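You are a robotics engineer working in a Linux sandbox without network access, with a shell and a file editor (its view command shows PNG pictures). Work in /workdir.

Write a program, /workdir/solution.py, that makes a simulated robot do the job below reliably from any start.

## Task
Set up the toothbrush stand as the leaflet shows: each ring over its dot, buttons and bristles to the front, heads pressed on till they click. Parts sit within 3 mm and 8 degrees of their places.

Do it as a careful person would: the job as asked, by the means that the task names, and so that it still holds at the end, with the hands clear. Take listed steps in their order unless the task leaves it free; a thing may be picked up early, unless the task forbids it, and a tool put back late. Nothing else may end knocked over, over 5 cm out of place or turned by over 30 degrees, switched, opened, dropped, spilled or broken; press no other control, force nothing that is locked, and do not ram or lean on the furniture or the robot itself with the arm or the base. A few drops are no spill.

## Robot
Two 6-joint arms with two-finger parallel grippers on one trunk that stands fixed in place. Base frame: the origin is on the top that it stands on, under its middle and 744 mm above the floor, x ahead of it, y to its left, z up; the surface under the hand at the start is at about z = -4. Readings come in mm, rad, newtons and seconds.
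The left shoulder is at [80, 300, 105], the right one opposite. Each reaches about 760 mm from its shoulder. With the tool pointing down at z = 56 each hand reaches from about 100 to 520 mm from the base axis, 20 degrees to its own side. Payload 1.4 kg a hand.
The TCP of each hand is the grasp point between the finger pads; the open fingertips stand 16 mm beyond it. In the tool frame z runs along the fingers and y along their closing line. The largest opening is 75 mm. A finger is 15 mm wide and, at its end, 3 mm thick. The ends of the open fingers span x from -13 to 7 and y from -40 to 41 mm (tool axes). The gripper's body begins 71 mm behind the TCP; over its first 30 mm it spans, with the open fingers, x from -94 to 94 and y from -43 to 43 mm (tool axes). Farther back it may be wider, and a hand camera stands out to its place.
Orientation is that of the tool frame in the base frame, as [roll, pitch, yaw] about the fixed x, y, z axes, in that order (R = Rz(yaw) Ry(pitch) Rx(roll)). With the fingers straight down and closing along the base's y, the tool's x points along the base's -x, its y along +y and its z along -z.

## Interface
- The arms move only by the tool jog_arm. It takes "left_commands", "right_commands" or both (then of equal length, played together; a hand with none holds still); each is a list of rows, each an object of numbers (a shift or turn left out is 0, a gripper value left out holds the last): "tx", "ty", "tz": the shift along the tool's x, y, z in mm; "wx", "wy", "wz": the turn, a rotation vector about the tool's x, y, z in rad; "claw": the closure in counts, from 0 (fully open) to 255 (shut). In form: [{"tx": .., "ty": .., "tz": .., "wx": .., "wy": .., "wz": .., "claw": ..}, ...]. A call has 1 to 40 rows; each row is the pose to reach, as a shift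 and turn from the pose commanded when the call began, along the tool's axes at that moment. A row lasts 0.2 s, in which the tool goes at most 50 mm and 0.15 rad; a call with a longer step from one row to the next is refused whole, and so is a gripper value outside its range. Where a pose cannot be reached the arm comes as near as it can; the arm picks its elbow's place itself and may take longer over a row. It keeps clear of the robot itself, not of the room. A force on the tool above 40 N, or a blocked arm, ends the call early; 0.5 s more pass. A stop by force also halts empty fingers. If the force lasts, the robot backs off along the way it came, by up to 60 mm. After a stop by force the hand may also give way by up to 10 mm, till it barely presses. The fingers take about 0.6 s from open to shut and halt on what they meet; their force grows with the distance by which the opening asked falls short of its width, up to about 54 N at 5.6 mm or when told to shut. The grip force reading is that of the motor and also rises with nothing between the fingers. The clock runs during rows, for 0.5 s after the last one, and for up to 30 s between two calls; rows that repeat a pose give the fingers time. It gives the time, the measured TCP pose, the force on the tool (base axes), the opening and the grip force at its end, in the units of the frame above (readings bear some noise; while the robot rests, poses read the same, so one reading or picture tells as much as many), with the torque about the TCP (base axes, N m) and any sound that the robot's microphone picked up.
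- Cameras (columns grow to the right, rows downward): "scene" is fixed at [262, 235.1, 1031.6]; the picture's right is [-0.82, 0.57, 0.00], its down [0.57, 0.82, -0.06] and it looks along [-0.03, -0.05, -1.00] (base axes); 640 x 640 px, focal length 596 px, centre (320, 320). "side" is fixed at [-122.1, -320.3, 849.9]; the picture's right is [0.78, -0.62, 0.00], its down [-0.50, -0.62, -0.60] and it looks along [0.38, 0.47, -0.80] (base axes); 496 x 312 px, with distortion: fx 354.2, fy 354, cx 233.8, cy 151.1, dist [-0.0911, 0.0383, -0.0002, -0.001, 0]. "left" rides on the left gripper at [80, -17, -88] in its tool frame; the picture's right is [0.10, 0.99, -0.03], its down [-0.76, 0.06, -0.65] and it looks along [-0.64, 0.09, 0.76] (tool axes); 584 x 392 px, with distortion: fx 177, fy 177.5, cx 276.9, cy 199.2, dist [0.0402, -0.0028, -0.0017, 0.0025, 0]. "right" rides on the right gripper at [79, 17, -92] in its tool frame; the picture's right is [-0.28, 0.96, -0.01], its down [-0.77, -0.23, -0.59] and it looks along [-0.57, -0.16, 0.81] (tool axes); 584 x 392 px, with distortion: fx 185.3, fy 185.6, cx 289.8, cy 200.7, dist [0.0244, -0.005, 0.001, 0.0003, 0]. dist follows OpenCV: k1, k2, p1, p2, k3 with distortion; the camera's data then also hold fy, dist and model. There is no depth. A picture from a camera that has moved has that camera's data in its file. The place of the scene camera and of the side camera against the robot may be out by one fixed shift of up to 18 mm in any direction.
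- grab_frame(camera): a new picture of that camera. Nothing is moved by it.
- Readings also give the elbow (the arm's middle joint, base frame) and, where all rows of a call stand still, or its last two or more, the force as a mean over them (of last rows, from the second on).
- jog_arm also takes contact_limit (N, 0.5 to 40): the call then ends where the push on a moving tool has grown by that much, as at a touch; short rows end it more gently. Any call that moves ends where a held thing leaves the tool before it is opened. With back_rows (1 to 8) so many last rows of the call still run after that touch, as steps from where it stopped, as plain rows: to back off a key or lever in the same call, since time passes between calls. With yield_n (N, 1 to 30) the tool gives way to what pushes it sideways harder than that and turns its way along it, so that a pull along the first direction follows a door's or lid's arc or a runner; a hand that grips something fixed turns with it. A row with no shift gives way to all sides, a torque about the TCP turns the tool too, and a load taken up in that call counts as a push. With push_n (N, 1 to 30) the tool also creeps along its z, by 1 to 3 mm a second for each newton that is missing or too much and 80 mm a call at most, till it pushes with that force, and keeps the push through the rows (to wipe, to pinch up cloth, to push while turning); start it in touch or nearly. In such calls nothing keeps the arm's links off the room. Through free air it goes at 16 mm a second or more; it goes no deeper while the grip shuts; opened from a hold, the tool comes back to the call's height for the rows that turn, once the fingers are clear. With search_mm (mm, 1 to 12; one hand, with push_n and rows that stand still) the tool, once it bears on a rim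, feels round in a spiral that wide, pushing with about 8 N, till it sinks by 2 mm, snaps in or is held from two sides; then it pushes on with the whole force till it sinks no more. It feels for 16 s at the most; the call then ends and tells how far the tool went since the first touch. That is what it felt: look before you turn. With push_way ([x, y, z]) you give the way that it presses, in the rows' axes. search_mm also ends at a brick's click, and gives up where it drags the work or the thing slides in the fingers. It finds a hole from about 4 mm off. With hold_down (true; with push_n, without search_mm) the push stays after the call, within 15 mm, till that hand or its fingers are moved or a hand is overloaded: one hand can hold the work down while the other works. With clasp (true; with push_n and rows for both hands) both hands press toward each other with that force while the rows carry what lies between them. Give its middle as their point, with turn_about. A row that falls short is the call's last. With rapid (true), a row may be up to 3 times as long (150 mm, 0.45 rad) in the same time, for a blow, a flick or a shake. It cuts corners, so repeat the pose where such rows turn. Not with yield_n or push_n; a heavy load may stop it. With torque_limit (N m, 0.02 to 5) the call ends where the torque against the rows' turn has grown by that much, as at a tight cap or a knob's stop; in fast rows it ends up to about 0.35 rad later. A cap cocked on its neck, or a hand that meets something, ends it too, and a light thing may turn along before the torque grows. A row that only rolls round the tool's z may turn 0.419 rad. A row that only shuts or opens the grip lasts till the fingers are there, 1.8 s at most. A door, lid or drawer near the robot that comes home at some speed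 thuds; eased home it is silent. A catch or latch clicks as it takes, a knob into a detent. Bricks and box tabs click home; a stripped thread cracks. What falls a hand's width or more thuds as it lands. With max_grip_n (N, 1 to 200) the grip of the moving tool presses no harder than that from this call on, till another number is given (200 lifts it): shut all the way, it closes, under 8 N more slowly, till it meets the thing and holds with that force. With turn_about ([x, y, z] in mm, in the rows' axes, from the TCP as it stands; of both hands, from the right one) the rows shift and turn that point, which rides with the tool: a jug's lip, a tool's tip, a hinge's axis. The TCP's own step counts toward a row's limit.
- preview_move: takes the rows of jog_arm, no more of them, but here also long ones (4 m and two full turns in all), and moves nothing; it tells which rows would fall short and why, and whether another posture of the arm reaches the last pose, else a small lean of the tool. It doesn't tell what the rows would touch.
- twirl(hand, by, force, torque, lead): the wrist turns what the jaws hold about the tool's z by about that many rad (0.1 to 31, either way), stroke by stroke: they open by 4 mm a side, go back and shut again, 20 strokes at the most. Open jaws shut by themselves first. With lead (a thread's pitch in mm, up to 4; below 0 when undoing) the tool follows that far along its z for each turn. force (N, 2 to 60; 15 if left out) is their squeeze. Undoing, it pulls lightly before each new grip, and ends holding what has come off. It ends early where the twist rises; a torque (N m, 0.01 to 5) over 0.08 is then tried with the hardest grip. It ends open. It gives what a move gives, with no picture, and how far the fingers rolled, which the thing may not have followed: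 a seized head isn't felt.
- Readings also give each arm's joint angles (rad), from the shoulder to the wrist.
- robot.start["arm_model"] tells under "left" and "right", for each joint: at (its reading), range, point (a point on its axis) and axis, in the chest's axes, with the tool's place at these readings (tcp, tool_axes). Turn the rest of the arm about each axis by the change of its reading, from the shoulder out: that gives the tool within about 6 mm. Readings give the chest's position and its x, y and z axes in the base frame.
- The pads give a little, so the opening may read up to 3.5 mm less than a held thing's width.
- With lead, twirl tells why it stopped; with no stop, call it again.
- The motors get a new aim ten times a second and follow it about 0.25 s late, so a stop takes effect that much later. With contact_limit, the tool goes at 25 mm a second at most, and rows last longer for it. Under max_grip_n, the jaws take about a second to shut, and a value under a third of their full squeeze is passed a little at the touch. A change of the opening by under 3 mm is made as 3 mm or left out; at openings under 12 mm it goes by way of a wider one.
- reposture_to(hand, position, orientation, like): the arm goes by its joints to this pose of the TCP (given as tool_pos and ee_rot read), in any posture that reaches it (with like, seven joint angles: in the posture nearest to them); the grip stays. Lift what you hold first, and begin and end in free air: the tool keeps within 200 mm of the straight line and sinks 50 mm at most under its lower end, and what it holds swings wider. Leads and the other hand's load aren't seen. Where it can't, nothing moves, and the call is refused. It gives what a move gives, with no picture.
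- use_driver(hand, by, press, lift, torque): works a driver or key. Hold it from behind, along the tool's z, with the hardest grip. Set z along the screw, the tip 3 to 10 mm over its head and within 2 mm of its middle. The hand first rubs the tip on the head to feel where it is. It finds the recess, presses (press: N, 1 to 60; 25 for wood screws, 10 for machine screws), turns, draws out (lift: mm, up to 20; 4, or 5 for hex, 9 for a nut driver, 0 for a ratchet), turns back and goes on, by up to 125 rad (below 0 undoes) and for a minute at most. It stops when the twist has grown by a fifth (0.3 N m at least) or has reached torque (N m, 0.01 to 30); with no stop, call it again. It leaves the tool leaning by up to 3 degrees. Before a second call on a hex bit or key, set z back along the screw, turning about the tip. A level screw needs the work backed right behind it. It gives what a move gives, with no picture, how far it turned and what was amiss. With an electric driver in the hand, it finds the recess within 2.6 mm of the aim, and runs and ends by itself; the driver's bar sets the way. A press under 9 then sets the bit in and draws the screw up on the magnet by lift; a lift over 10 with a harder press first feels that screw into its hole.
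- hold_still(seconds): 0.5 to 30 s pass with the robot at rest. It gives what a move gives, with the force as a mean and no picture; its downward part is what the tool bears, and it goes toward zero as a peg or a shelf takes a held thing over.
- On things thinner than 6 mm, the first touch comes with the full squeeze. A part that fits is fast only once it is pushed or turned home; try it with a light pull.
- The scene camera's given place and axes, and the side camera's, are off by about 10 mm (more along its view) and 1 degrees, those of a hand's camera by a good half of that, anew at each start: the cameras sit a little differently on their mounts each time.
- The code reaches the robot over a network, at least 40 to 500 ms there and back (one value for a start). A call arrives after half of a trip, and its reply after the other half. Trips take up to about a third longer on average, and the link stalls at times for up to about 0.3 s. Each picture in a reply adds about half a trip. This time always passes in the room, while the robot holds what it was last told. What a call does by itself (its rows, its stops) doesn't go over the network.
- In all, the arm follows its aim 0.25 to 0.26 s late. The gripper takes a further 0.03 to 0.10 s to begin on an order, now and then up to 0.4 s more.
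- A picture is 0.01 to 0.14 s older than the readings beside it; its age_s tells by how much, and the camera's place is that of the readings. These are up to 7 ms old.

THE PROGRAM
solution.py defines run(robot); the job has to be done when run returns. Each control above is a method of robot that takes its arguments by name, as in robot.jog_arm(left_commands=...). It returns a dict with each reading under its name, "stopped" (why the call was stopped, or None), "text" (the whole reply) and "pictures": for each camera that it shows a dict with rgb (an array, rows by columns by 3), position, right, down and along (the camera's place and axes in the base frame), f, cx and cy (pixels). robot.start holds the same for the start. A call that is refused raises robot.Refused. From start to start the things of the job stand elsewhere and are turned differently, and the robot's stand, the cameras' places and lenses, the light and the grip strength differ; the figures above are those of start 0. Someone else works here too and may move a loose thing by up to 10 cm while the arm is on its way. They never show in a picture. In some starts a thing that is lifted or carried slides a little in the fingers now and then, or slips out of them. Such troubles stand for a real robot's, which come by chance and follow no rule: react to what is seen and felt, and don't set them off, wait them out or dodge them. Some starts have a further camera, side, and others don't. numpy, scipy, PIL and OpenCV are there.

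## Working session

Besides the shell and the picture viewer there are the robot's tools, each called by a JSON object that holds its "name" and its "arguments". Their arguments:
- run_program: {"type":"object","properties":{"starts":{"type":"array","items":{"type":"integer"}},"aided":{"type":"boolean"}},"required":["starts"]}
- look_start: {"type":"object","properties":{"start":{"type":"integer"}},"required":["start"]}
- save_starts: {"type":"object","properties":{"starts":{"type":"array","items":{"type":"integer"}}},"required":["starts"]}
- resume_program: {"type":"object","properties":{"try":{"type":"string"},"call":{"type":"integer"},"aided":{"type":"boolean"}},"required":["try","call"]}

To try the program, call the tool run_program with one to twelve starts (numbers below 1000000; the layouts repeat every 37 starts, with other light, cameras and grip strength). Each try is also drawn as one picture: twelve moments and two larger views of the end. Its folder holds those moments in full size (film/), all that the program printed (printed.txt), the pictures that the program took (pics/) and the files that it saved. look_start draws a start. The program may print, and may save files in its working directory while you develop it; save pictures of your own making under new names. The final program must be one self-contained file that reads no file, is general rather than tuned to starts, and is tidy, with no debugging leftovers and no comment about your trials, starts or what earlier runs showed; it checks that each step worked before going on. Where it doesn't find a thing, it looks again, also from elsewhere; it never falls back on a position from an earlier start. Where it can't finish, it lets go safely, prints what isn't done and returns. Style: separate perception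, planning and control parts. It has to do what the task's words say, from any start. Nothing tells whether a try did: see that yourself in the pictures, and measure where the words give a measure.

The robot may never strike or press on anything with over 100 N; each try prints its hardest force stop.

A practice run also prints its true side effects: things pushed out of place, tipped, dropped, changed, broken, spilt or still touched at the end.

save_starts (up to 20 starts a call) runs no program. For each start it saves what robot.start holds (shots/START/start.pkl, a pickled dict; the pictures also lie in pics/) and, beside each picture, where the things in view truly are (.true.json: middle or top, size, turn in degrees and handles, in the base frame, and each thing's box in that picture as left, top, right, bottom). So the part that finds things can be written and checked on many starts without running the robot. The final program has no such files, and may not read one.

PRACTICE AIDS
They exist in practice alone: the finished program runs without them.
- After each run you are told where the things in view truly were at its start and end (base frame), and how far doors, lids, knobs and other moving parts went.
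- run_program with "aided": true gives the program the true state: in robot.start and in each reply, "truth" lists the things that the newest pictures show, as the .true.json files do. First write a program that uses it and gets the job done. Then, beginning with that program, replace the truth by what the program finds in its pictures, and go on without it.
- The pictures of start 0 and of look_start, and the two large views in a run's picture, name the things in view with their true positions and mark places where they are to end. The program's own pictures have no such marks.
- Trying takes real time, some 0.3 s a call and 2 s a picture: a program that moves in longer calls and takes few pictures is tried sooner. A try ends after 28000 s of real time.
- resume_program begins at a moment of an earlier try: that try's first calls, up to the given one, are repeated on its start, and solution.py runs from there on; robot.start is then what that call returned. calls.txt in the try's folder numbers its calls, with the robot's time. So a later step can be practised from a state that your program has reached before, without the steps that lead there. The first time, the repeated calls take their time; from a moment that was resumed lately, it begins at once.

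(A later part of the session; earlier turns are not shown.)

View /workdir/runs/046_start86/film.png

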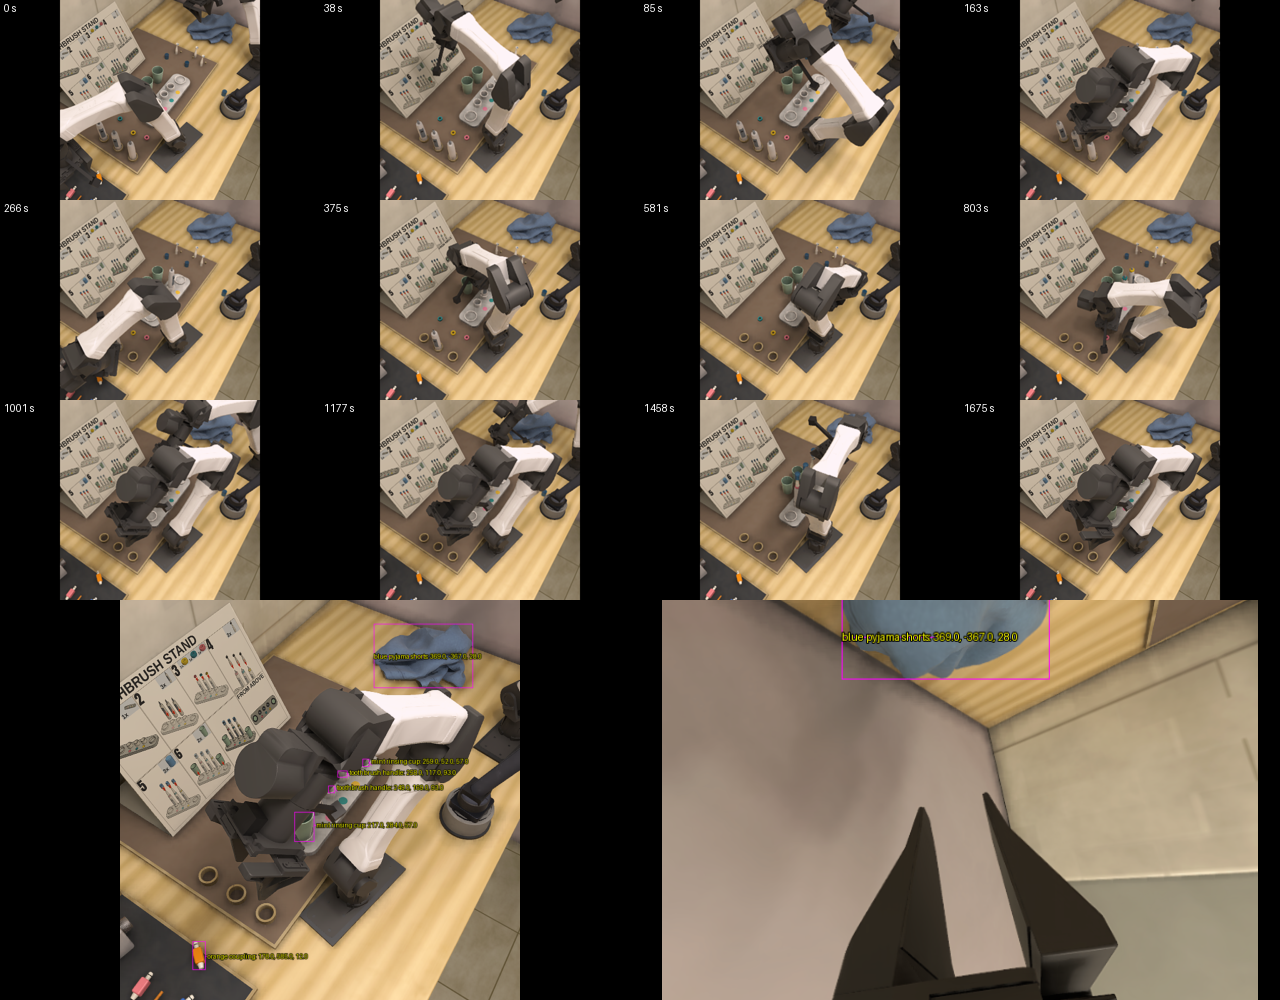

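```bash
cd /workdir && cmp solution.py dev/solution_046.py && grep -nE "debug|open\(|pickle|truth|imwrite|start [0-9]|trial" solution.py | head; grep -n "print(" solution.py; grep -nE "^# [A-Z]" solution.py
```

```text
1138:    def trial(direction, centre, along, across):
1147:    trials = [trial(direction, spot, along, across) for direction in around(16 if lying else 1)]
1149:        _, direction, centre, _ = max(trials, key=lambda row: row[0])
1151:        trials = [trial(direction + side * turn, centre, along, across) for side in ((-1, 0, 1) if lying else (0,))]
1152:    contrast, _, centre, rotation = max(trials, key=lambda row: row[0])
1161:        trials = [replace(part, pose=part.pose @ turned_about(part.shape.middle, share * tilt)) for tilt in tilts]
1162:        scores = np.array([colour_contrast(trial, views, palette, others, share * shifts, 0.45 * share * part.kind.radius)
1163:                           for trial in trials])
1164:        trial, shift = np.unravel_index((scores - 1e-4 * norm(shifts) - 1e-3 * norm(tilts)[:, None]).argmax(), scores.shape)
1165:        part = replace(part, pose=shifted(trials[trial].pose, share * shifts[shift]))
2953:                print(f"{place}: {trouble}")
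2983:            print(f"Giving up: {impasse}.")
2994:        print(f"Nothing is done: {trouble}.")
2999:    print("Not done: " + ", ".join(map(str, left_over)) + "." if left_over else "The toothbrush stand is set up.")
35:# Geometry
221:# The things of the job, at their nominal size
463:# Perception: cameras and their calibration
740:# Perception: colours
826:# Perception: fitting outlines to the edges in pictures
919:# Perception: finding the stand and the parts
1391:# Perception: what is known of the work place
1609:# Planning: free room, paths and viewpoints
1819:# Planning: grips, and the places of the parts
2100:# Control: the arms
2362:# Control: looking around
2603:# Control: moving parts
2828:# Control: the job
```

{"name": "run_program", "arguments": {"starts": [93,94,95,96,97,98,100,101,102,103]}}

```text
start 93: the program ran to its end; ended at 1291 s after 683 calls; force stops 0; side effects: none; picture: runs/047_start93/film.png
truly, at the start (base frame, mm): toothbrush handle middle [287.0, 362.0, 73.0], turned 152.0 degrees; pink ring middle [285.0, 302.0, 3.0], turned -158.0 degrees; brush cover middle [163.0, -306.0, 1.0], turned 177.0 degrees; toothbrush handle middle [358.0, 351.0, 73.0], turned 109.0 degrees; teal ring middle [425.0, 231.0, 3.0], turned 104.0 degrees; brush cover middle [310.0, -209.0, 12.0], turned 44.0 degrees; toothbrush handle middle [430.0, 341.0, 73.0], turned 50.0 degrees; yellow ring middle [352.0, 285.0, 3.0], turned 125.0 degrees; brush cover middle [359.0, -38.0, 12.0], turned -35.0 degrees; mint rinsing cup middle [470.0, 98.0, 37.0], turned -58.0 degrees; mint rinsing cup middle [423.0, -192.0, 37.0], turned 94.0 degrees; brush head middle [209.0, -240.0, 34.0], turned -73.0 degrees; brush head middle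 [280.0, -231.0, 34.0], turned -107.0 degrees; brush head middle [314.0, -261.0, 34.0], turned -129.0 degrees; blue pyjama shorts middle [247.0, -495.0, 23.0], its own corners (two of the hem, then the upper outer ends) [[230.0, -541.0, -9.0], [347.0, -552.0, -9.0], [377.0, -446.0, -5.0], [233.0, -399.0, -7.0]], the middle of its top edge [326.0, -485.0, -8.0], 19% lying open; orange coupling middle [378.0, 523.0, 7.0], turned -108.0 degrees
truly, at the end (base frame, mm): toothbrush handle middle [304.0, 106.0, 91.0], turned -100.0 degrees; pink ring middle [305.0, 106.0, 141.0], turned -114.0 degrees; brush cover middle [287.0, 0.0, 206.0], turned -47.0 degrees; toothbrush handle middle [288.0, -1.0, 91.0], turned -98.0 degrees; teal ring middle [297.0, 53.0, 141.0], turned 65.0 degrees; brush cover middle [302.0, 107.0, 206.0], turned 117.0 degrees; toothbrush handle middle [297.0, 53.0, 91.0], turned -97.0 degrees; yellow ring middle [288.0, -1.0, 141.0], turned 131.0 degrees; brush cover middle [295.0, 53.0, 206.0], turned -36.0 degrees; mint rinsing cup middle [302.0, 175.0, 54.0], turned -104.0 degrees; mint rinsing cup middle [268.0, -65.0, 54.0], turned 160.0 degrees; brush head middle [287.0, -1.0, 181.0], turned -98.0 degrees; brush head middle [295.0, 53.0, 181.0], turned -100.0 degrees; brush head middle [303.0, 106.0, 181.0], turned -99.0 degrees; blue pyjama shorts middle [247.0, -495.0, 23.0], its own corners (two of the hem, then the upper outer ends) [[230.0, -541.0, -9.0], [347.0, -552.0, -9.0], [377.0, -446.0, -5.0], [233.0, -399.0, -7.0]], the middle of its top edge [326.0, -485.0, -8.0], 19% lying open; green coupling middle [285.0, 537.0, 7.0], turned -108.0 degrees
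The toothbrush stand is set up.

start 94: the program ran to its end; ended at 1896 s after 820 calls; force stops 0; side effects: none; picture: runs/047_start94/film.png
truly, at the start (base frame, mm): toothbrush handle middle [227.0, 32.0, 82.0], turned -155.0 degrees; pink ring middle [252.0, -61.0, 10.0], turned 40.0 degrees; brush cover middle [230.0, -582.0, 20.0], turned 26.0 degrees; toothbrush handle middle [302.0, 38.0, 82.0], turned -69.0 degrees; teal ring middle [285.0, -45.0, 10.0], turned 96.0 degrees; brush cover middle [240.0, -461.0, 20.0], turned -40.0 degrees; toothbrush handle middle [377.0, 44.0, 82.0], turned 129.0 degrees; yellow ring middle [389.0, -36.0, 10.0], turned 174.0 degrees; brush cover middle [420.0, -353.0, 20.0], turned -157.0 degrees; mint rinsing cup middle [427.0, -204.0, 45.0], turned 6.0 degrees; mint rinsing cup middle [492.0, -466.0, 45.0], turned 90.0 degrees; brush head middle [250.0, -595.0, 42.0], turned -85.0 degrees; brush head middle [323.0, -581.0, 42.0], turned -122.0 degrees; brush head middle [427.0, -569.0, 42.0], turned -96.0 degrees; inlet block middle [450.0, 252.0, 45.0], turned -85.0 degrees; pink coupling middle [330.0, 265.0, 14.0], turned -95.0 degrees
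truly, at the end (base frame, mm): toothbrush handle middle [305.0, -221.0, 100.0], turned -86.0 degrees; pink ring middle [305.0, -221.0, 153.0], turned 44.0 degrees; brush cover middle [303.0, -221.0, 220.0], turned 73.0 degrees; toothbrush handle middle [314.0, -332.0, 100.0], turned -85.0 degrees; teal ring middle [309.0, -276.0, 153.0], turned 62.0 degrees; brush cover middle [307.0, -276.0, 220.0], turned -66.0 degrees; toothbrush handle middle [309.0, -276.0, 100.0], turned -87.0 degrees; yellow ring middle [313.0, -332.0, 153.0], turned 133.0 degrees; brush cover middle [311.0, -332.0, 220.0], turned 125.0 degrees; mint rinsing cup middle [288.0, -152.0, 63.0], turned 92.0 degrees; mint rinsing cup middle [307.0, -403.0, 63.0], turned 50.0 degrees; brush head middle [307.0, -276.0, 194.0], turned -86.0 degrees; brush head middle [303.0, -221.0, 194.0], turned -85.0 degrees; brush head middle [312.0, -332.0, 194.0], turned -85.0 degrees; blue coupling middle [236.0, 257.0, 14.0], turned -95.0 degrees; toothbrush stand middle [297.0, -277.0, 26.0], turned -85.0 degrees
white head (right): the right arm was stopped: stopped in row 15 (right hand): the held thing left the tool; the commanded pose is now the measured one
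white head (right): the white head is not where it should be
The toothbrush stand is set up.

start 95: the program ran to its end; ended at 1564 s after 652 calls; force stops 0; side effects: none; picture: runs/047_start95/film.png
truly, at the start (base frame, mm): toothbrush handle middle [211.0, 345.0, 75.0], turned -177.0 degrees; pink ring middle [289.0, 256.0, 4.0], turned -48.0 degrees; brush cover middle [388.0, -341.0, 4.0], turned -145.0 degrees; toothbrush handle middle [284.0, 354.0, 75.0], turned -90.0 degrees; teal ring middle [231.0, 234.0, 4.0], turned -173.0 degrees; brush cover middle [295.0, -333.0, 4.0], turned -119.0 degrees; toothbrush handle middle [357.0, 364.0, 75.0], turned 67.0 degrees; yellow ring middle [348.0, 280.0, 4.0], turned -79.0 degrees; brush cover middle [455.0, -160.0, 13.0], turned 50.0 degrees; mint rinsing cup middle [453.0, 88.0, 38.0], turned -112.0 degrees; mint rinsing cup middle [420.0, -63.0, 38.0], turned 121.0 degrees; brush head middle [275.0, -266.0, 36.0], turned -64.0 degrees; brush head middle [356.0, -238.0, 36.0], turned -75.0 degrees; brush head middle [436.0, -264.0, 36.0], turned -81.0 degrees; blue pyjama shorts middle [408.0, -495.0, 24.0], its own corners (two of the hem, then the upper outer ends) [[404.0, -543.0, -8.0], [521.0, -522.0, -8.0], [520.0, -412.0, -5.0], [369.0, -406.0, -6.0]], the middle of its top edge [482.0, -464.0, -8.0], 19% lying open; toothbrush leaflet middle [616.0, 145.0, 141.0], turned -83.0 degrees
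truly, at the end (base frame, mm): toothbrush handle middle [299.0, 99.0, 93.0], turned -83.0 degrees; pink ring middle [300.0, 100.0, 144.0], turned 12.0 degrees; brush cover middle [297.0, 100.0, 210.0], turned -100.0 degrees; toothbrush handle middle [306.0, 45.0, 93.0], turned -83.0 degrees; teal ring middle [306.0, 45.0, 144.0], turned -136.0 degrees; brush cover middle [303.0, 45.0, 210.0], turned -98.0 degrees; toothbrush handle middle [313.0, -8.0, 93.0], turned -81.0 degrees; yellow ring middle [313.0, -9.0, 144.0], turned -64.0 degrees; brush cover middle [310.0, -8.0, 210.0], turned 43.0 degrees; mint rinsing cup middle [279.0, 166.0, 55.0], turned -135.0 degrees; mint rinsing cup middle [311.0, -77.0, 55.0], turned -179.0 degrees; brush head middle [311.0, -9.0, 185.0], turned -82.0 degrees; brush head middle [298.0, 99.0, 185.0], turned -82.0 degrees; brush head middle [304.0, 45.0, 185.0], turned -83.0 degrees; green coupling middle [154.0, 450.0, 8.0], turned -25.0 degrees; blue coupling middle [220.0, 624.0, 8.0], turned -67.0 degrees
blue cover (left): the blue cover seems to have been moved
The toothbrush stand is set up.

start 96: the program ran to its end; ended at 1286 s after 653 calls; force stops 0; side effects: none; picture: runs/047_start96/film.png
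truly, at the start (base frame, mm): toothbrush handle middle [298.0, 317.0, 75.0], turned -75.0 degrees; pink ring middle [298.0, 233.0, 7.0], turned -131.0 degrees; brush cover middle [269.0, -171.0, 16.0], turned 135.0 degrees; toothbrush handle middle [367.0, 308.0, 75.0], turned -143.0 degrees; teal ring middle [348.0, 232.0, 7.0], turned -50.0 degrees; brush cover middle [161.0, -338.0, 8.0], turned 30.0 degrees; toothbrush handle middle [437.0, 299.0, 75.0], turned 38.0 degrees; yellow ring middle [408.0, 203.0, 7.0], turned 178.0 degrees; brush cover middle [431.0, -160.0, 16.0], turned 149.0 degrees; mint rinsing cup middle [509.0, 243.0, 40.0], turned 50.0 degrees; mint rinsing cup middle [382.0, -46.0, 40.0], turned 105.0 degrees; brush head middle [223.0, -281.0, 38.0], turned -52.0 degrees; brush head middle [289.0, -255.0, 38.0], turned -45.0 degrees; brush head middle [366.0, -271.0, 38.0], turned -78.0 degrees; orange coupling middle [381.0, 490.0, 12.0], turned -107.0 degrees; green coupling middle [288.0, 502.0, 12.0], turned -107.0 degrees
truly, at the end (base frame, mm): toothbrush handle middle [306.0, -35.0, 92.0], turned -98.0 degrees; pink ring middle [320.0, 69.0, 142.0], turned 125.0 degrees; brush cover middle [319.0, 70.0, 205.0], turned 135.0 degrees; toothbrush handle middle [320.0, 69.0, 92.0], turned -98.0 degrees; teal ring middle [313.0, 17.0, 142.0], turned -118.0 degrees; brush cover middle [305.0, -34.0, 205.0], turned 98.0 degrees; toothbrush handle middle [314.0, 17.0, 92.0], turned -96.0 degrees; yellow ring middle [306.0, -35.0, 142.0], turned 103.0 degrees; brush cover middle [311.0, 17.0, 205.0], turned 157.0 degrees; mint rinsing cup middle [318.0, 135.0, 57.0], turned -40.0 degrees; mint rinsing cup middle [287.0, -99.0, 57.0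], turned 8.0 degrees; brush head middle [305.0, -35.0, 180.0], turned -99.0 degrees; brush head middle [318.0, 69.0, 180.0], turned -97.0 degrees; brush head middle [312.0, 17.0, 180.0], turned -96.0 degrees; blue pyjama shorts middle [269.0, -531.0, 28.0], its own corners (two of the hem, then the upper outer ends) [[253.0, -577.0, -4.0], [371.0, -586.0, -4.0], [398.0, -480.0, -1.0], [253.0, -435.0, -2.0]], the middle of its top edge [348.0, -519.0, -4.0], 19% lying open; green coupling middle [288.0, 502.0, 12.0], turned -107.0 degrees
The toothbrush stand is set up.

start 97: the program ran to its end; ended at 1672 s after 812 calls; force stops 0; side effects: none; picture: runs/047_start97/film.png
truly, at the start (base frame, mm): toothbrush handle middle [222.0, 20.0, 72.0], turned 117.0 degrees; pink ring middle [240.0, -74.0, 4.0], turned -180.0 degrees; brush cover middle [106.0, -443.0, 4.0], turned -176.0 degrees; toothbrush handle middle [293.0, 22.0, 72.0], turned -176.0 degrees; teal ring middle [301.0, -76.0, 4.0], turned 21.0 degrees; brush cover middle [250.0, -544.0, 13.0], turned -12.0 degrees; toothbrush handle middle [363.0, 23.0, 72.0], turned -49.0 degrees; yellow ring middle [372.0, -50.0, 4.0], turned 146.0 degrees; brush cover middle [405.0, -355.0, 13.0], turned 137.0 degrees; mint rinsing cup middle [411.0, -273.0, 36.0], turned -46.0 degrees; mint rinsing cup middle [484.0, -476.0, 36.0], turned -166.0 degrees; brush head middle [233.0, -571.0, 34.0], turned -115.0 degrees; brush head middle [288.0, -594.0, 34.0], turned -86.0 degrees; brush head middle [380.0, -576.0, 34.0], turned -156.0 degrees; inlet block middle [396.0, 215.0, 39.0], turned -91.0 degrees; toothbrush work board middle [430.0, -271.0, 2.0], turned -89.0 degrees
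truly, at the end (base frame, mm): toothbrush handle middle [281.0, -275.0, 89.0], turned -91.0 degrees; pink ring middle [281.0, -221.0, 138.0], turned 114.0 degrees; brush cover middle [281.0, -327.0, 201.0], turned 126.0 degrees; toothbrush handle middle [280.0, -221.0, 89.0], turned -90.0 degrees; teal ring middle [282.0, -275.0, 138.0], turned -30.0 degrees; brush cover middle [280.0, -275.0, 201.0], turned 117.0 degrees; toothbrush handle middle [282.0, -327.0, 89.0], turned -90.0 degrees; yellow ring middle [283.0, -327.0, 138.0], turned 116.0 degrees; brush cover middle [279.0, -222.0, 202.0], turned 78.0 degrees; mint rinsing cup middle [267.0, -156.0, 53.0], turned 52.0 degrees; mint rinsing cup middle [272.0, -392.0, 53.0], turned -173.0 degrees; brush head middle [281.0, -326.0, 177.0], turned -89.0 degrees; brush head middle [279.0, -221.0, 177.0], turned -91.0 degrees; brush head middle [280.0, -275.0, 177.0], turned -89.0 degrees; dosing pump middle [376.0, 463.0, 55.0], turned -111.0 degrees; blue coupling middle [184.0, 240.0, 8.0], turned -32.0 degrees
white head (left): the white head seems to have been moved
blue cover (right): the blue cover is not between the fingers
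The toothbrush stand is set up.

start 98: the program ran to its end; ended at 1543 s after 680 calls; force stops 0; side effects: none; picture: runs/047_start98/film.png
truly, at the start (base frame, mm): toothbrush handle middle [220.0, 115.0, 80.0], turned -13.0 degrees; pink ring middle [393.0, 35.0, 8.0], turned 15.0 degrees; brush cover middle [314.0, -470.0, 18.0], turned -77.0 degrees; toothbrush handle middle [294.0, 123.0, 80.0], turned 122.0 degrees; teal ring middle [297.0, 22.0, 8.0], turned 0.0 degrees; brush cover middle [255.0, -536.0, 18.0], turned -127.0 degrees; toothbrush handle middle [368.0, 131.0, 80.0], turned -42.0 degrees; yellow ring middle [203.0, 38.0, 8.0], turned -125.0 degrees; brush cover middle [506.0, -390.0, 18.0], turned 146.0 degrees; mint rinsing cup middle [440.0, -140.0, 43.0], turned 59.0 degrees; mint rinsing cup middle [448.0, -411.0, 43.0], turned 156.0 degrees; brush head middle [301.0, -500.0, 40.0], turned -140.0 degrees; brush head middle [340.0, -512.0, 40.0], turned -124.0 degrees; brush head middle [439.0, -500.0, 40.0], turned -66.0 degrees; inlet block middle [390.0, 327.0, 43.0], turned -113.0 degrees; pink coupling middle [310.0, 308.0, 12.0], turned -122.0 degrees
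truly, at the end (base frame, mm): toothbrush handle middle [308.0, -190.0, 98.0], turned -84.0 degrees; pink ring middle [301.0, -134.0, 150.0], turned 0.0 degrees; brush cover middle [306.0, -190.0, 217.0], turned -3.0 degrees; toothbrush handle middle [302.0, -135.0, 98.0], turned -84.0 degrees; teal ring middle [308.0, -190.0, 150.0], turned -48.0 degrees; brush cover middle [300.0, -135.0, 217.0], turned -112.0 degrees; toothbrush handle middle [313.0, -245.0, 98.0], turned -84.0 degrees; yellow ring middle [313.0, -244.0, 150.0], turned -170.0 degrees; brush cover middle [312.0, -245.0, 217.0], turned 91.0 degrees; mint rinsing cup middle [309.0, -314.0, 60.0], turned -40.0 degrees; mint rinsing cup middle [284.0, -68.0, 60.0], turned -123.0 degrees; brush head middle [300.0, -135.0, 192.0], turned -83.0 degrees; brush head middle [306.0, -190.0, 191.0], turned -84.0 degrees; brush head middle [312.0, -245.0, 191.0], turned -87.0 degrees; blue coupling middle [189.0, 343.0, 12.0], turned -32.0 degrees; green coupling middle [185.0, 245.0, 12.0], turned -110.0 degrees
The toothbrush stand is set up.

start 100: the program ran to its end; ended at 1563 s after 618 calls; force stops 0; side effects: none; picture: runs/047_start100/film.png
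truly, at the start (base frame, mm): toothbrush handle middle [206.0, 474.0, 76.0], turned -128.0 degrees; pink ring middle [192.0, 365.0, 7.0], turned 73.0 degrees; brush cover middle [234.0, -162.0, 16.0], turned 69.0 degrees; toothbrush handle middle [278.0, 473.0, 76.0], turned -105.0 degrees; teal ring middle [336.0, 369.0, 7.0], turned 173.0 degrees; brush cover middle [157.0, 42.0, 16.0], turned -113.0 degrees; toothbrush handle middle [349.0, 471.0, 76.0], turned -3.0 degrees; yellow ring middle [283.0, 396.0, 7.0], turned -179.0 degrees; brush cover middle [426.0, 80.0, 16.0], turned -166.0 degrees; mint rinsing cup middle [388.0, 131.0, 40.0], turned -56.0 degrees; mint rinsing cup middle [343.0, 31.0, 40.0], turned -10.0 degrees; brush head middle [199.0, -105.0, 38.0], turned -104.0 degrees; brush head middle [263.0, -129.0, 38.0], turned -103.0 degrees; brush head middle [333.0, -143.0, 38.0], turned -95.0 degrees; toothbrush work board middle [405.0, 169.0, 5.0], turned -91.0 degrees; blue pyjama shorts middle [271.0, -378.0, 27.0], its own corners (two of the hem, then the upper outer ends) [[259.0, -425.0, -5.0], [378.0, -422.0, -5.0], [394.0, -313.0, -2.0], [245.0, -284.0, -3.0]], the middle of its top edge [348.0, -358.0, -5.0], 19% lying open
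truly, at the end (base frame, mm): toothbrush handle middle [253.0, 118.0, 93.0], turned -92.0 degrees; pink ring middle [255.0, 225.0, 143.0], turned 124.0 degrees; brush cover middle [253.0, 172.0, 208.0], turned 175.0 degrees; toothbrush handle middle [255.0, 225.0, 93.0], turned -93.0 degrees; teal ring middle [254.0, 173.0, 143.0], turned -176.0 degrees; brush cover middle [254.0, 225.0, 208.0], turned -92.0 degrees; toothbrush handle middle [254.0, 172.0, 93.0], turned -90.0 degrees; yellow ring middle [253.0, 119.0, 143.0], turned 169.0 degrees; brush cover middle [251.0, 119.0, 208.0], turned 179.0 degrees; mint rinsing cup middle [245.0, 291.0, 57.0], turned -27.0 degrees; mint rinsing cup middle [241.0, 53.0, 57.0], turned -57.0 degrees; brush head middle [254.0, 225.0, 183.0], turned -92.0 degrees; brush head middle [253.0, 172.0, 183.0], turned -93.0 degrees; brush head middle [251.0, 118.0, 183.0], turned -91.0 degrees; blue pyjama shorts middle [271.0, -378.0, 27.0], its own corners (two of the hem, then the upper outer ends) [[259.0, -425.0, -5.0], [378.0, -422.0, -5.0], [394.0, -313.0, -2.0], [245.0, -284.0, -3.0]], the middle of its top edge [348.0, -358.0, -5.0], 19% lying open; orange coupling middle [299.0, 625.0, 11.0], turned -98.0 degrees
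white head (middle): the blue cover seems to have been moved
The toothbrush stand is set up.

start 101: the program ran to its end; ended at 1360 s after 612 calls; force stops 0; side effects: none; picture: runs/047_start101/film.png
truly, at the start (base frame, mm): toothbrush handle middle [212.0, 191.0, 80.0], turned -9.0 degrees; pink ring middle [357.0, 97.0, 12.0], turned 109.0 degrees; brush cover middle [192.0, -482.0, 13.0], turned 11.0 degrees; toothbrush handle middle [281.0, 196.0, 80.0], turned 13.0 degrees; teal ring middle [275.0, 110.0, 12.0], turned 127.0 degrees; brush cover middle [275.0, -356.0, 21.0], turned 29.0 degrees; toothbrush handle middle [351.0, 201.0, 80.0], turned -112.0 degrees; yellow ring middle [240.0, 109.0, 12.0], turned 92.0 degrees; brush cover middle [405.0, -243.0, 21.0], turned 4.0 degrees; mint rinsing cup middle [359.0, 18.0, 44.0], turned -150.0 degrees; mint rinsing cup middle [412.0, -194.0, 44.0], turned 12.0 degrees; brush head middle [239.0, -397.0, 42.0], turned -78.0 degrees; brush head middle [315.0, -407.0, 42.0], turned -55.0 degrees; brush head middle [412.0, -364.0, 42.0], turned -84.0 degrees; inlet block middle [420.0, 429.0, 48.0], turned -86.0 degrees; orange coupling middle [258.0, 380.0, 17.0], turned -57.0 degrees
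truly, at the end (base frame, mm): toothbrush handle middle [288.0, -148.0, 96.0], turned -86.0 degrees; pink ring middle [281.0, -45.0, 145.0], turned 47.0 degrees; brush cover middle [279.0, -45.0, 208.0], turned 22.0 degrees; toothbrush handle middle [284.0, -97.0, 96.0], turned -86.0 degrees; teal ring middle [284.0, -97.0, 145.0], turned 115.0 degrees; brush cover middle [283.0, -97.0, 208.0], turned 18.0 degrees; toothbrush handle middle [281.0, -44.0, 96.0], turned -87.0 degrees; yellow ring middle [288.0, -148.0, 145.0], turned 58.0 degrees; brush cover middle [285.0, -149.0, 207.0], turned -32.0 degrees; mint rinsing cup middle [265.0, 19.0, 61.0], turned -177.0 degrees; mint rinsing cup middle [280.0, -214.0, 61.0], turned -52.0 degrees; brush head middle [286.0, -149.0, 183.0], turned -87.0 degrees; brush head middle [283.0, -97.0, 183.0], turned -87.0 degrees; brush head middle [279.0, -45.0, 183.0], turned -87.0 degrees; blue coupling middle [207.0, 437.0, 17.0], turned -57.0 degrees; green coupling middle [164.0, 374.0, 17.0], turned -57.0 degrees
The toothbrush stand is set up.

start 102: the program ran to its end; ended at 1691 s after 908 calls; force stops 0; side effects: none; picture: runs/047_start102/film.png
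truly, at the start (base frame, mm): toothbrush handle middle [265.0, 371.0, 80.0], turned 159.0 degrees; pink ring middle [401.0, 240.0, 8.0], turned -169.0 degrees; brush cover middle [-5.0, -107.0, 9.0], turned -179.0 degrees; toothbrush handle middle [339.0, 363.0, 80.0], turned 141.0 degrees; teal ring middle [307.0, 284.0, 8.0], turned 63.0 degrees; brush cover middle [160.0, -328.0, 9.0], turned 33.0 degrees; toothbrush handle middle [413.0, 355.0, 80.0], turned 158.0 degrees; yellow ring middle [248.0, 258.0, 8.0], turned 148.0 degrees; brush cover middle [376.0, -155.0, 18.0], turned 94.0 degrees; mint rinsing cup middle [393.0, 131.0, 42.0], turned -11.0 degrees; mint rinsing cup middle [441.0, -192.0, 42.0], turned 52.0 degrees; brush head middle [205.0, -242.0, 40.0], turned -128.0 degrees; brush head middle [265.0, -282.0, 40.0], turned -137.0 degrees; brush head middle [353.0, -259.0, 40.0], turned -113.0 degrees; blue pyjama shorts middle [259.0, -495.0, 28.0], its own corners (two of the hem, then the upper outer ends) [[244.0, -542.0, -4.0], [362.0, -549.0, -4.0], [387.0, -442.0, -1.0], [242.0, -400.0, -2.0]], the middle of its top edge [338.0, -483.0, -4.0], 19% lying open; orange coupling middle [355.0, 527.0, 12.0], turned -106.0 degrees
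truly, at the end (base frame, mm): toothbrush handle middle [280.0, -1.0, 98.0], turned -97.0 degrees; pink ring middle [293.0, 109.0, 150.0], turned 170.0 degrees; brush cover middle [283.0, 55.0, 217.0], turned 160.0 degrees; toothbrush handle middle [286.0, 54.0, 98.0], turned -97.0 degrees; teal ring middle [286.0, 55.0, 150.0], turned 101.0 degrees; brush cover middle [278.0, 0.0, 217.0], turned -134.0 degrees; toothbrush handle middle [292.0, 109.0, 98.0], turned -96.0 degrees; yellow ring middle [281.0, -1.0, 150.0], turned -180.0 degrees; brush cover middle [291.0, 110.0, 217.0], turned 147.0 degrees; mint rinsing cup middle [289.0, 179.0, 60.0], turned -26.0 degrees; mint rinsing cup middle [261.0, -69.0, 60.0], turned 128.0 degrees; brush head middle [285.0, 54.0, 191.0], turned -95.0 degrees; brush head middle [278.0, -1.0, 191.0], turned -95.0 degrees; brush head middle [291.0, 109.0, 191.0], turned -96.0 degrees; blue pyjama shorts middle [259.0, -495.0, 28.0], its own corners (two of the hem, then the upper outer ends) [[244.0, -542.0, -4.0], [362.0, -549.0, -4.0], [387.0, -442.0, -1.0], [242.0, -400.0, -2.0]], the middle of its top edge [338.0, -483.0, -4.0], 19% lying open; green coupling middle [262.0, 537.0, 12.0], turned -106.0 degrees
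white handle (right): the white handle seems to have been moved
yellow ring (right): the yellow ring is not between the fingers
white head (middle): the right arm was stopped: stopped in row 6 (right hand): the held thing left the tool; the commanded pose is now the measured one
blue cover (right): the right arm was stopped: stopped in row 40 (right hand): the held thing left the tool; the commanded pose is now the measured one
The toothbrush stand is set up.

start 103: the program ran to its end; ended at 1476 s after 617 calls; force stops 0; side effects: none; picture: runs/047_start103/film.png
truly, at the start (base frame, mm): toothbrush handle middle [283.0, 199.0, 78.0], turned -53.0 degrees; pink ring middle [364.0, 83.0, 6.0], turned -5.0 degrees; brush cover middle [248.0, -522.0, 7.0], turned 141.0 degrees; toothbrush handle middle [357.0, 188.0, 78.0], turned 119.0 degrees; teal ring middle [437.0, 85.0, 6.0], turned -151.0 degrees; brush cover middle [208.0, -401.0, 16.0], turned 114.0 degrees; toothbrush handle middle [431.0, 178.0, 78.0], turned 55.0 degrees; yellow ring middle [257.0, 133.0, 6.0], turned 0.0 degrees; brush cover middle [383.0, -286.0, 16.0], turned -109.0 degrees; mint rinsing cup middle [495.0, 97.0, 41.0], turned 18.0 degrees; mint rinsing cup middle [460.0, -399.0, 41.0], turned 79.0 degrees; brush head middle [172.0, -415.0, 39.0], turned -78.0 degrees; brush head middle [269.0, -408.0, 39.0], turned -50.0 degrees; brush head middle [347.0, -426.0, 39.0], turned -87.0 degrees; orange coupling middle [378.0, 352.0, 10.0], turned -108.0 degrees; pink coupling middle [434.0, 405.0, 10.0], turned -108.0 degrees
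truly, at the end (base frame, mm): toothbrush handle middle [287.0, -172.0, 96.0], turned -102.0 degrees; pink ring middle [303.0, -62.0, 148.0], turned -14.0 degrees; brush cover middle [293.0, -119.0, 215.0], turned -100.0 degrees; toothbrush handle middle [295.0, -118.0, 96.0], turned -96.0 degrees; teal ring middle [295.0, -118.0, 148.0], turned -157.0 degrees; brush cover middle [285.0, -172.0, 215.0], turned 90.0 degrees; toothbrush handle middle [303.0, -63.0, 96.0], turned -99.0 degrees; yellow ring middle [288.0, -172.0, 148.0], turned -42.0 degrees; brush cover middle [301.0, -62.0, 215.0], turned -65.0 degrees; mint rinsing cup middle [300.0, 7.0, 59.0], turned -42.0 degrees; mint rinsing cup middle [265.0, -240.0, 59.0], turned 153.0 degrees; brush head middle [285.0, -172.0, 189.0], turned -99.0 degrees; brush head middle [301.0, -62.0, 189.0], turned -100.0 degrees; brush head middle [294.0, -118.0, 189.0], turned -99.0 degrees; blue pyjama shorts middle [249.0, -666.0, 26.0], its own corners (two of the hem, then the upper outer ends) [[232.0, -712.0, -6.0], [350.0, -723.0, -6.0], [379.0, -617.0, -2.0], [235.0, -570.0, -4.0]], the middle of its top edge [328.0, -656.0, -6.0], 19% lying open; green coupling middle [285.0, 366.0, 10.0], turned -108.0 degrees
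The toothbrush stand is set up.
```

```bash
cd /workdir && cmp solution.py dev/solution_046.py && echo same && python -c "import ast;t=ast.parse(open('solution.py').read());print([n.name for n in t.body if isinstance(n,ast.FunctionDef) and n.name=='run'])" && wc -l solution.py && grep -nE "open\(|truth|imwrite|np\.load|pickle|\.save\(" solution.py | head; sed -n 1,30p solution.py | cut -c1-200
```

```text
same
['run']
2999 solution.py
"""Sets up the toothbrush stand: handles, rings, heads, covers and cups, in the leaflet's order.

Lengths are in mm and angles in rad. A pose is a 4x4 matrix in the base frame.
"""
import contextlib
import copy
import functools
import itertools
import re
from dataclasses import dataclass, replace

import cv2
import numpy as np
from scipy import ndimage, stats
from scipy.linalg import block_diag
from scipy.sparse import coo_matrix
from scipy.sparse.csgraph import connected_components, dijkstra
from scipy.spatial import ConvexHull
from scipy.spatial.transform import Rotation

HANDS = ("left", "right")
UP = np.array([0.0, 0.0, 1.0])
CHANCE = np.random.default_rng(0)


class Trouble(Exception):
    """A step did not work out."""


class Impasse(Exception):
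```

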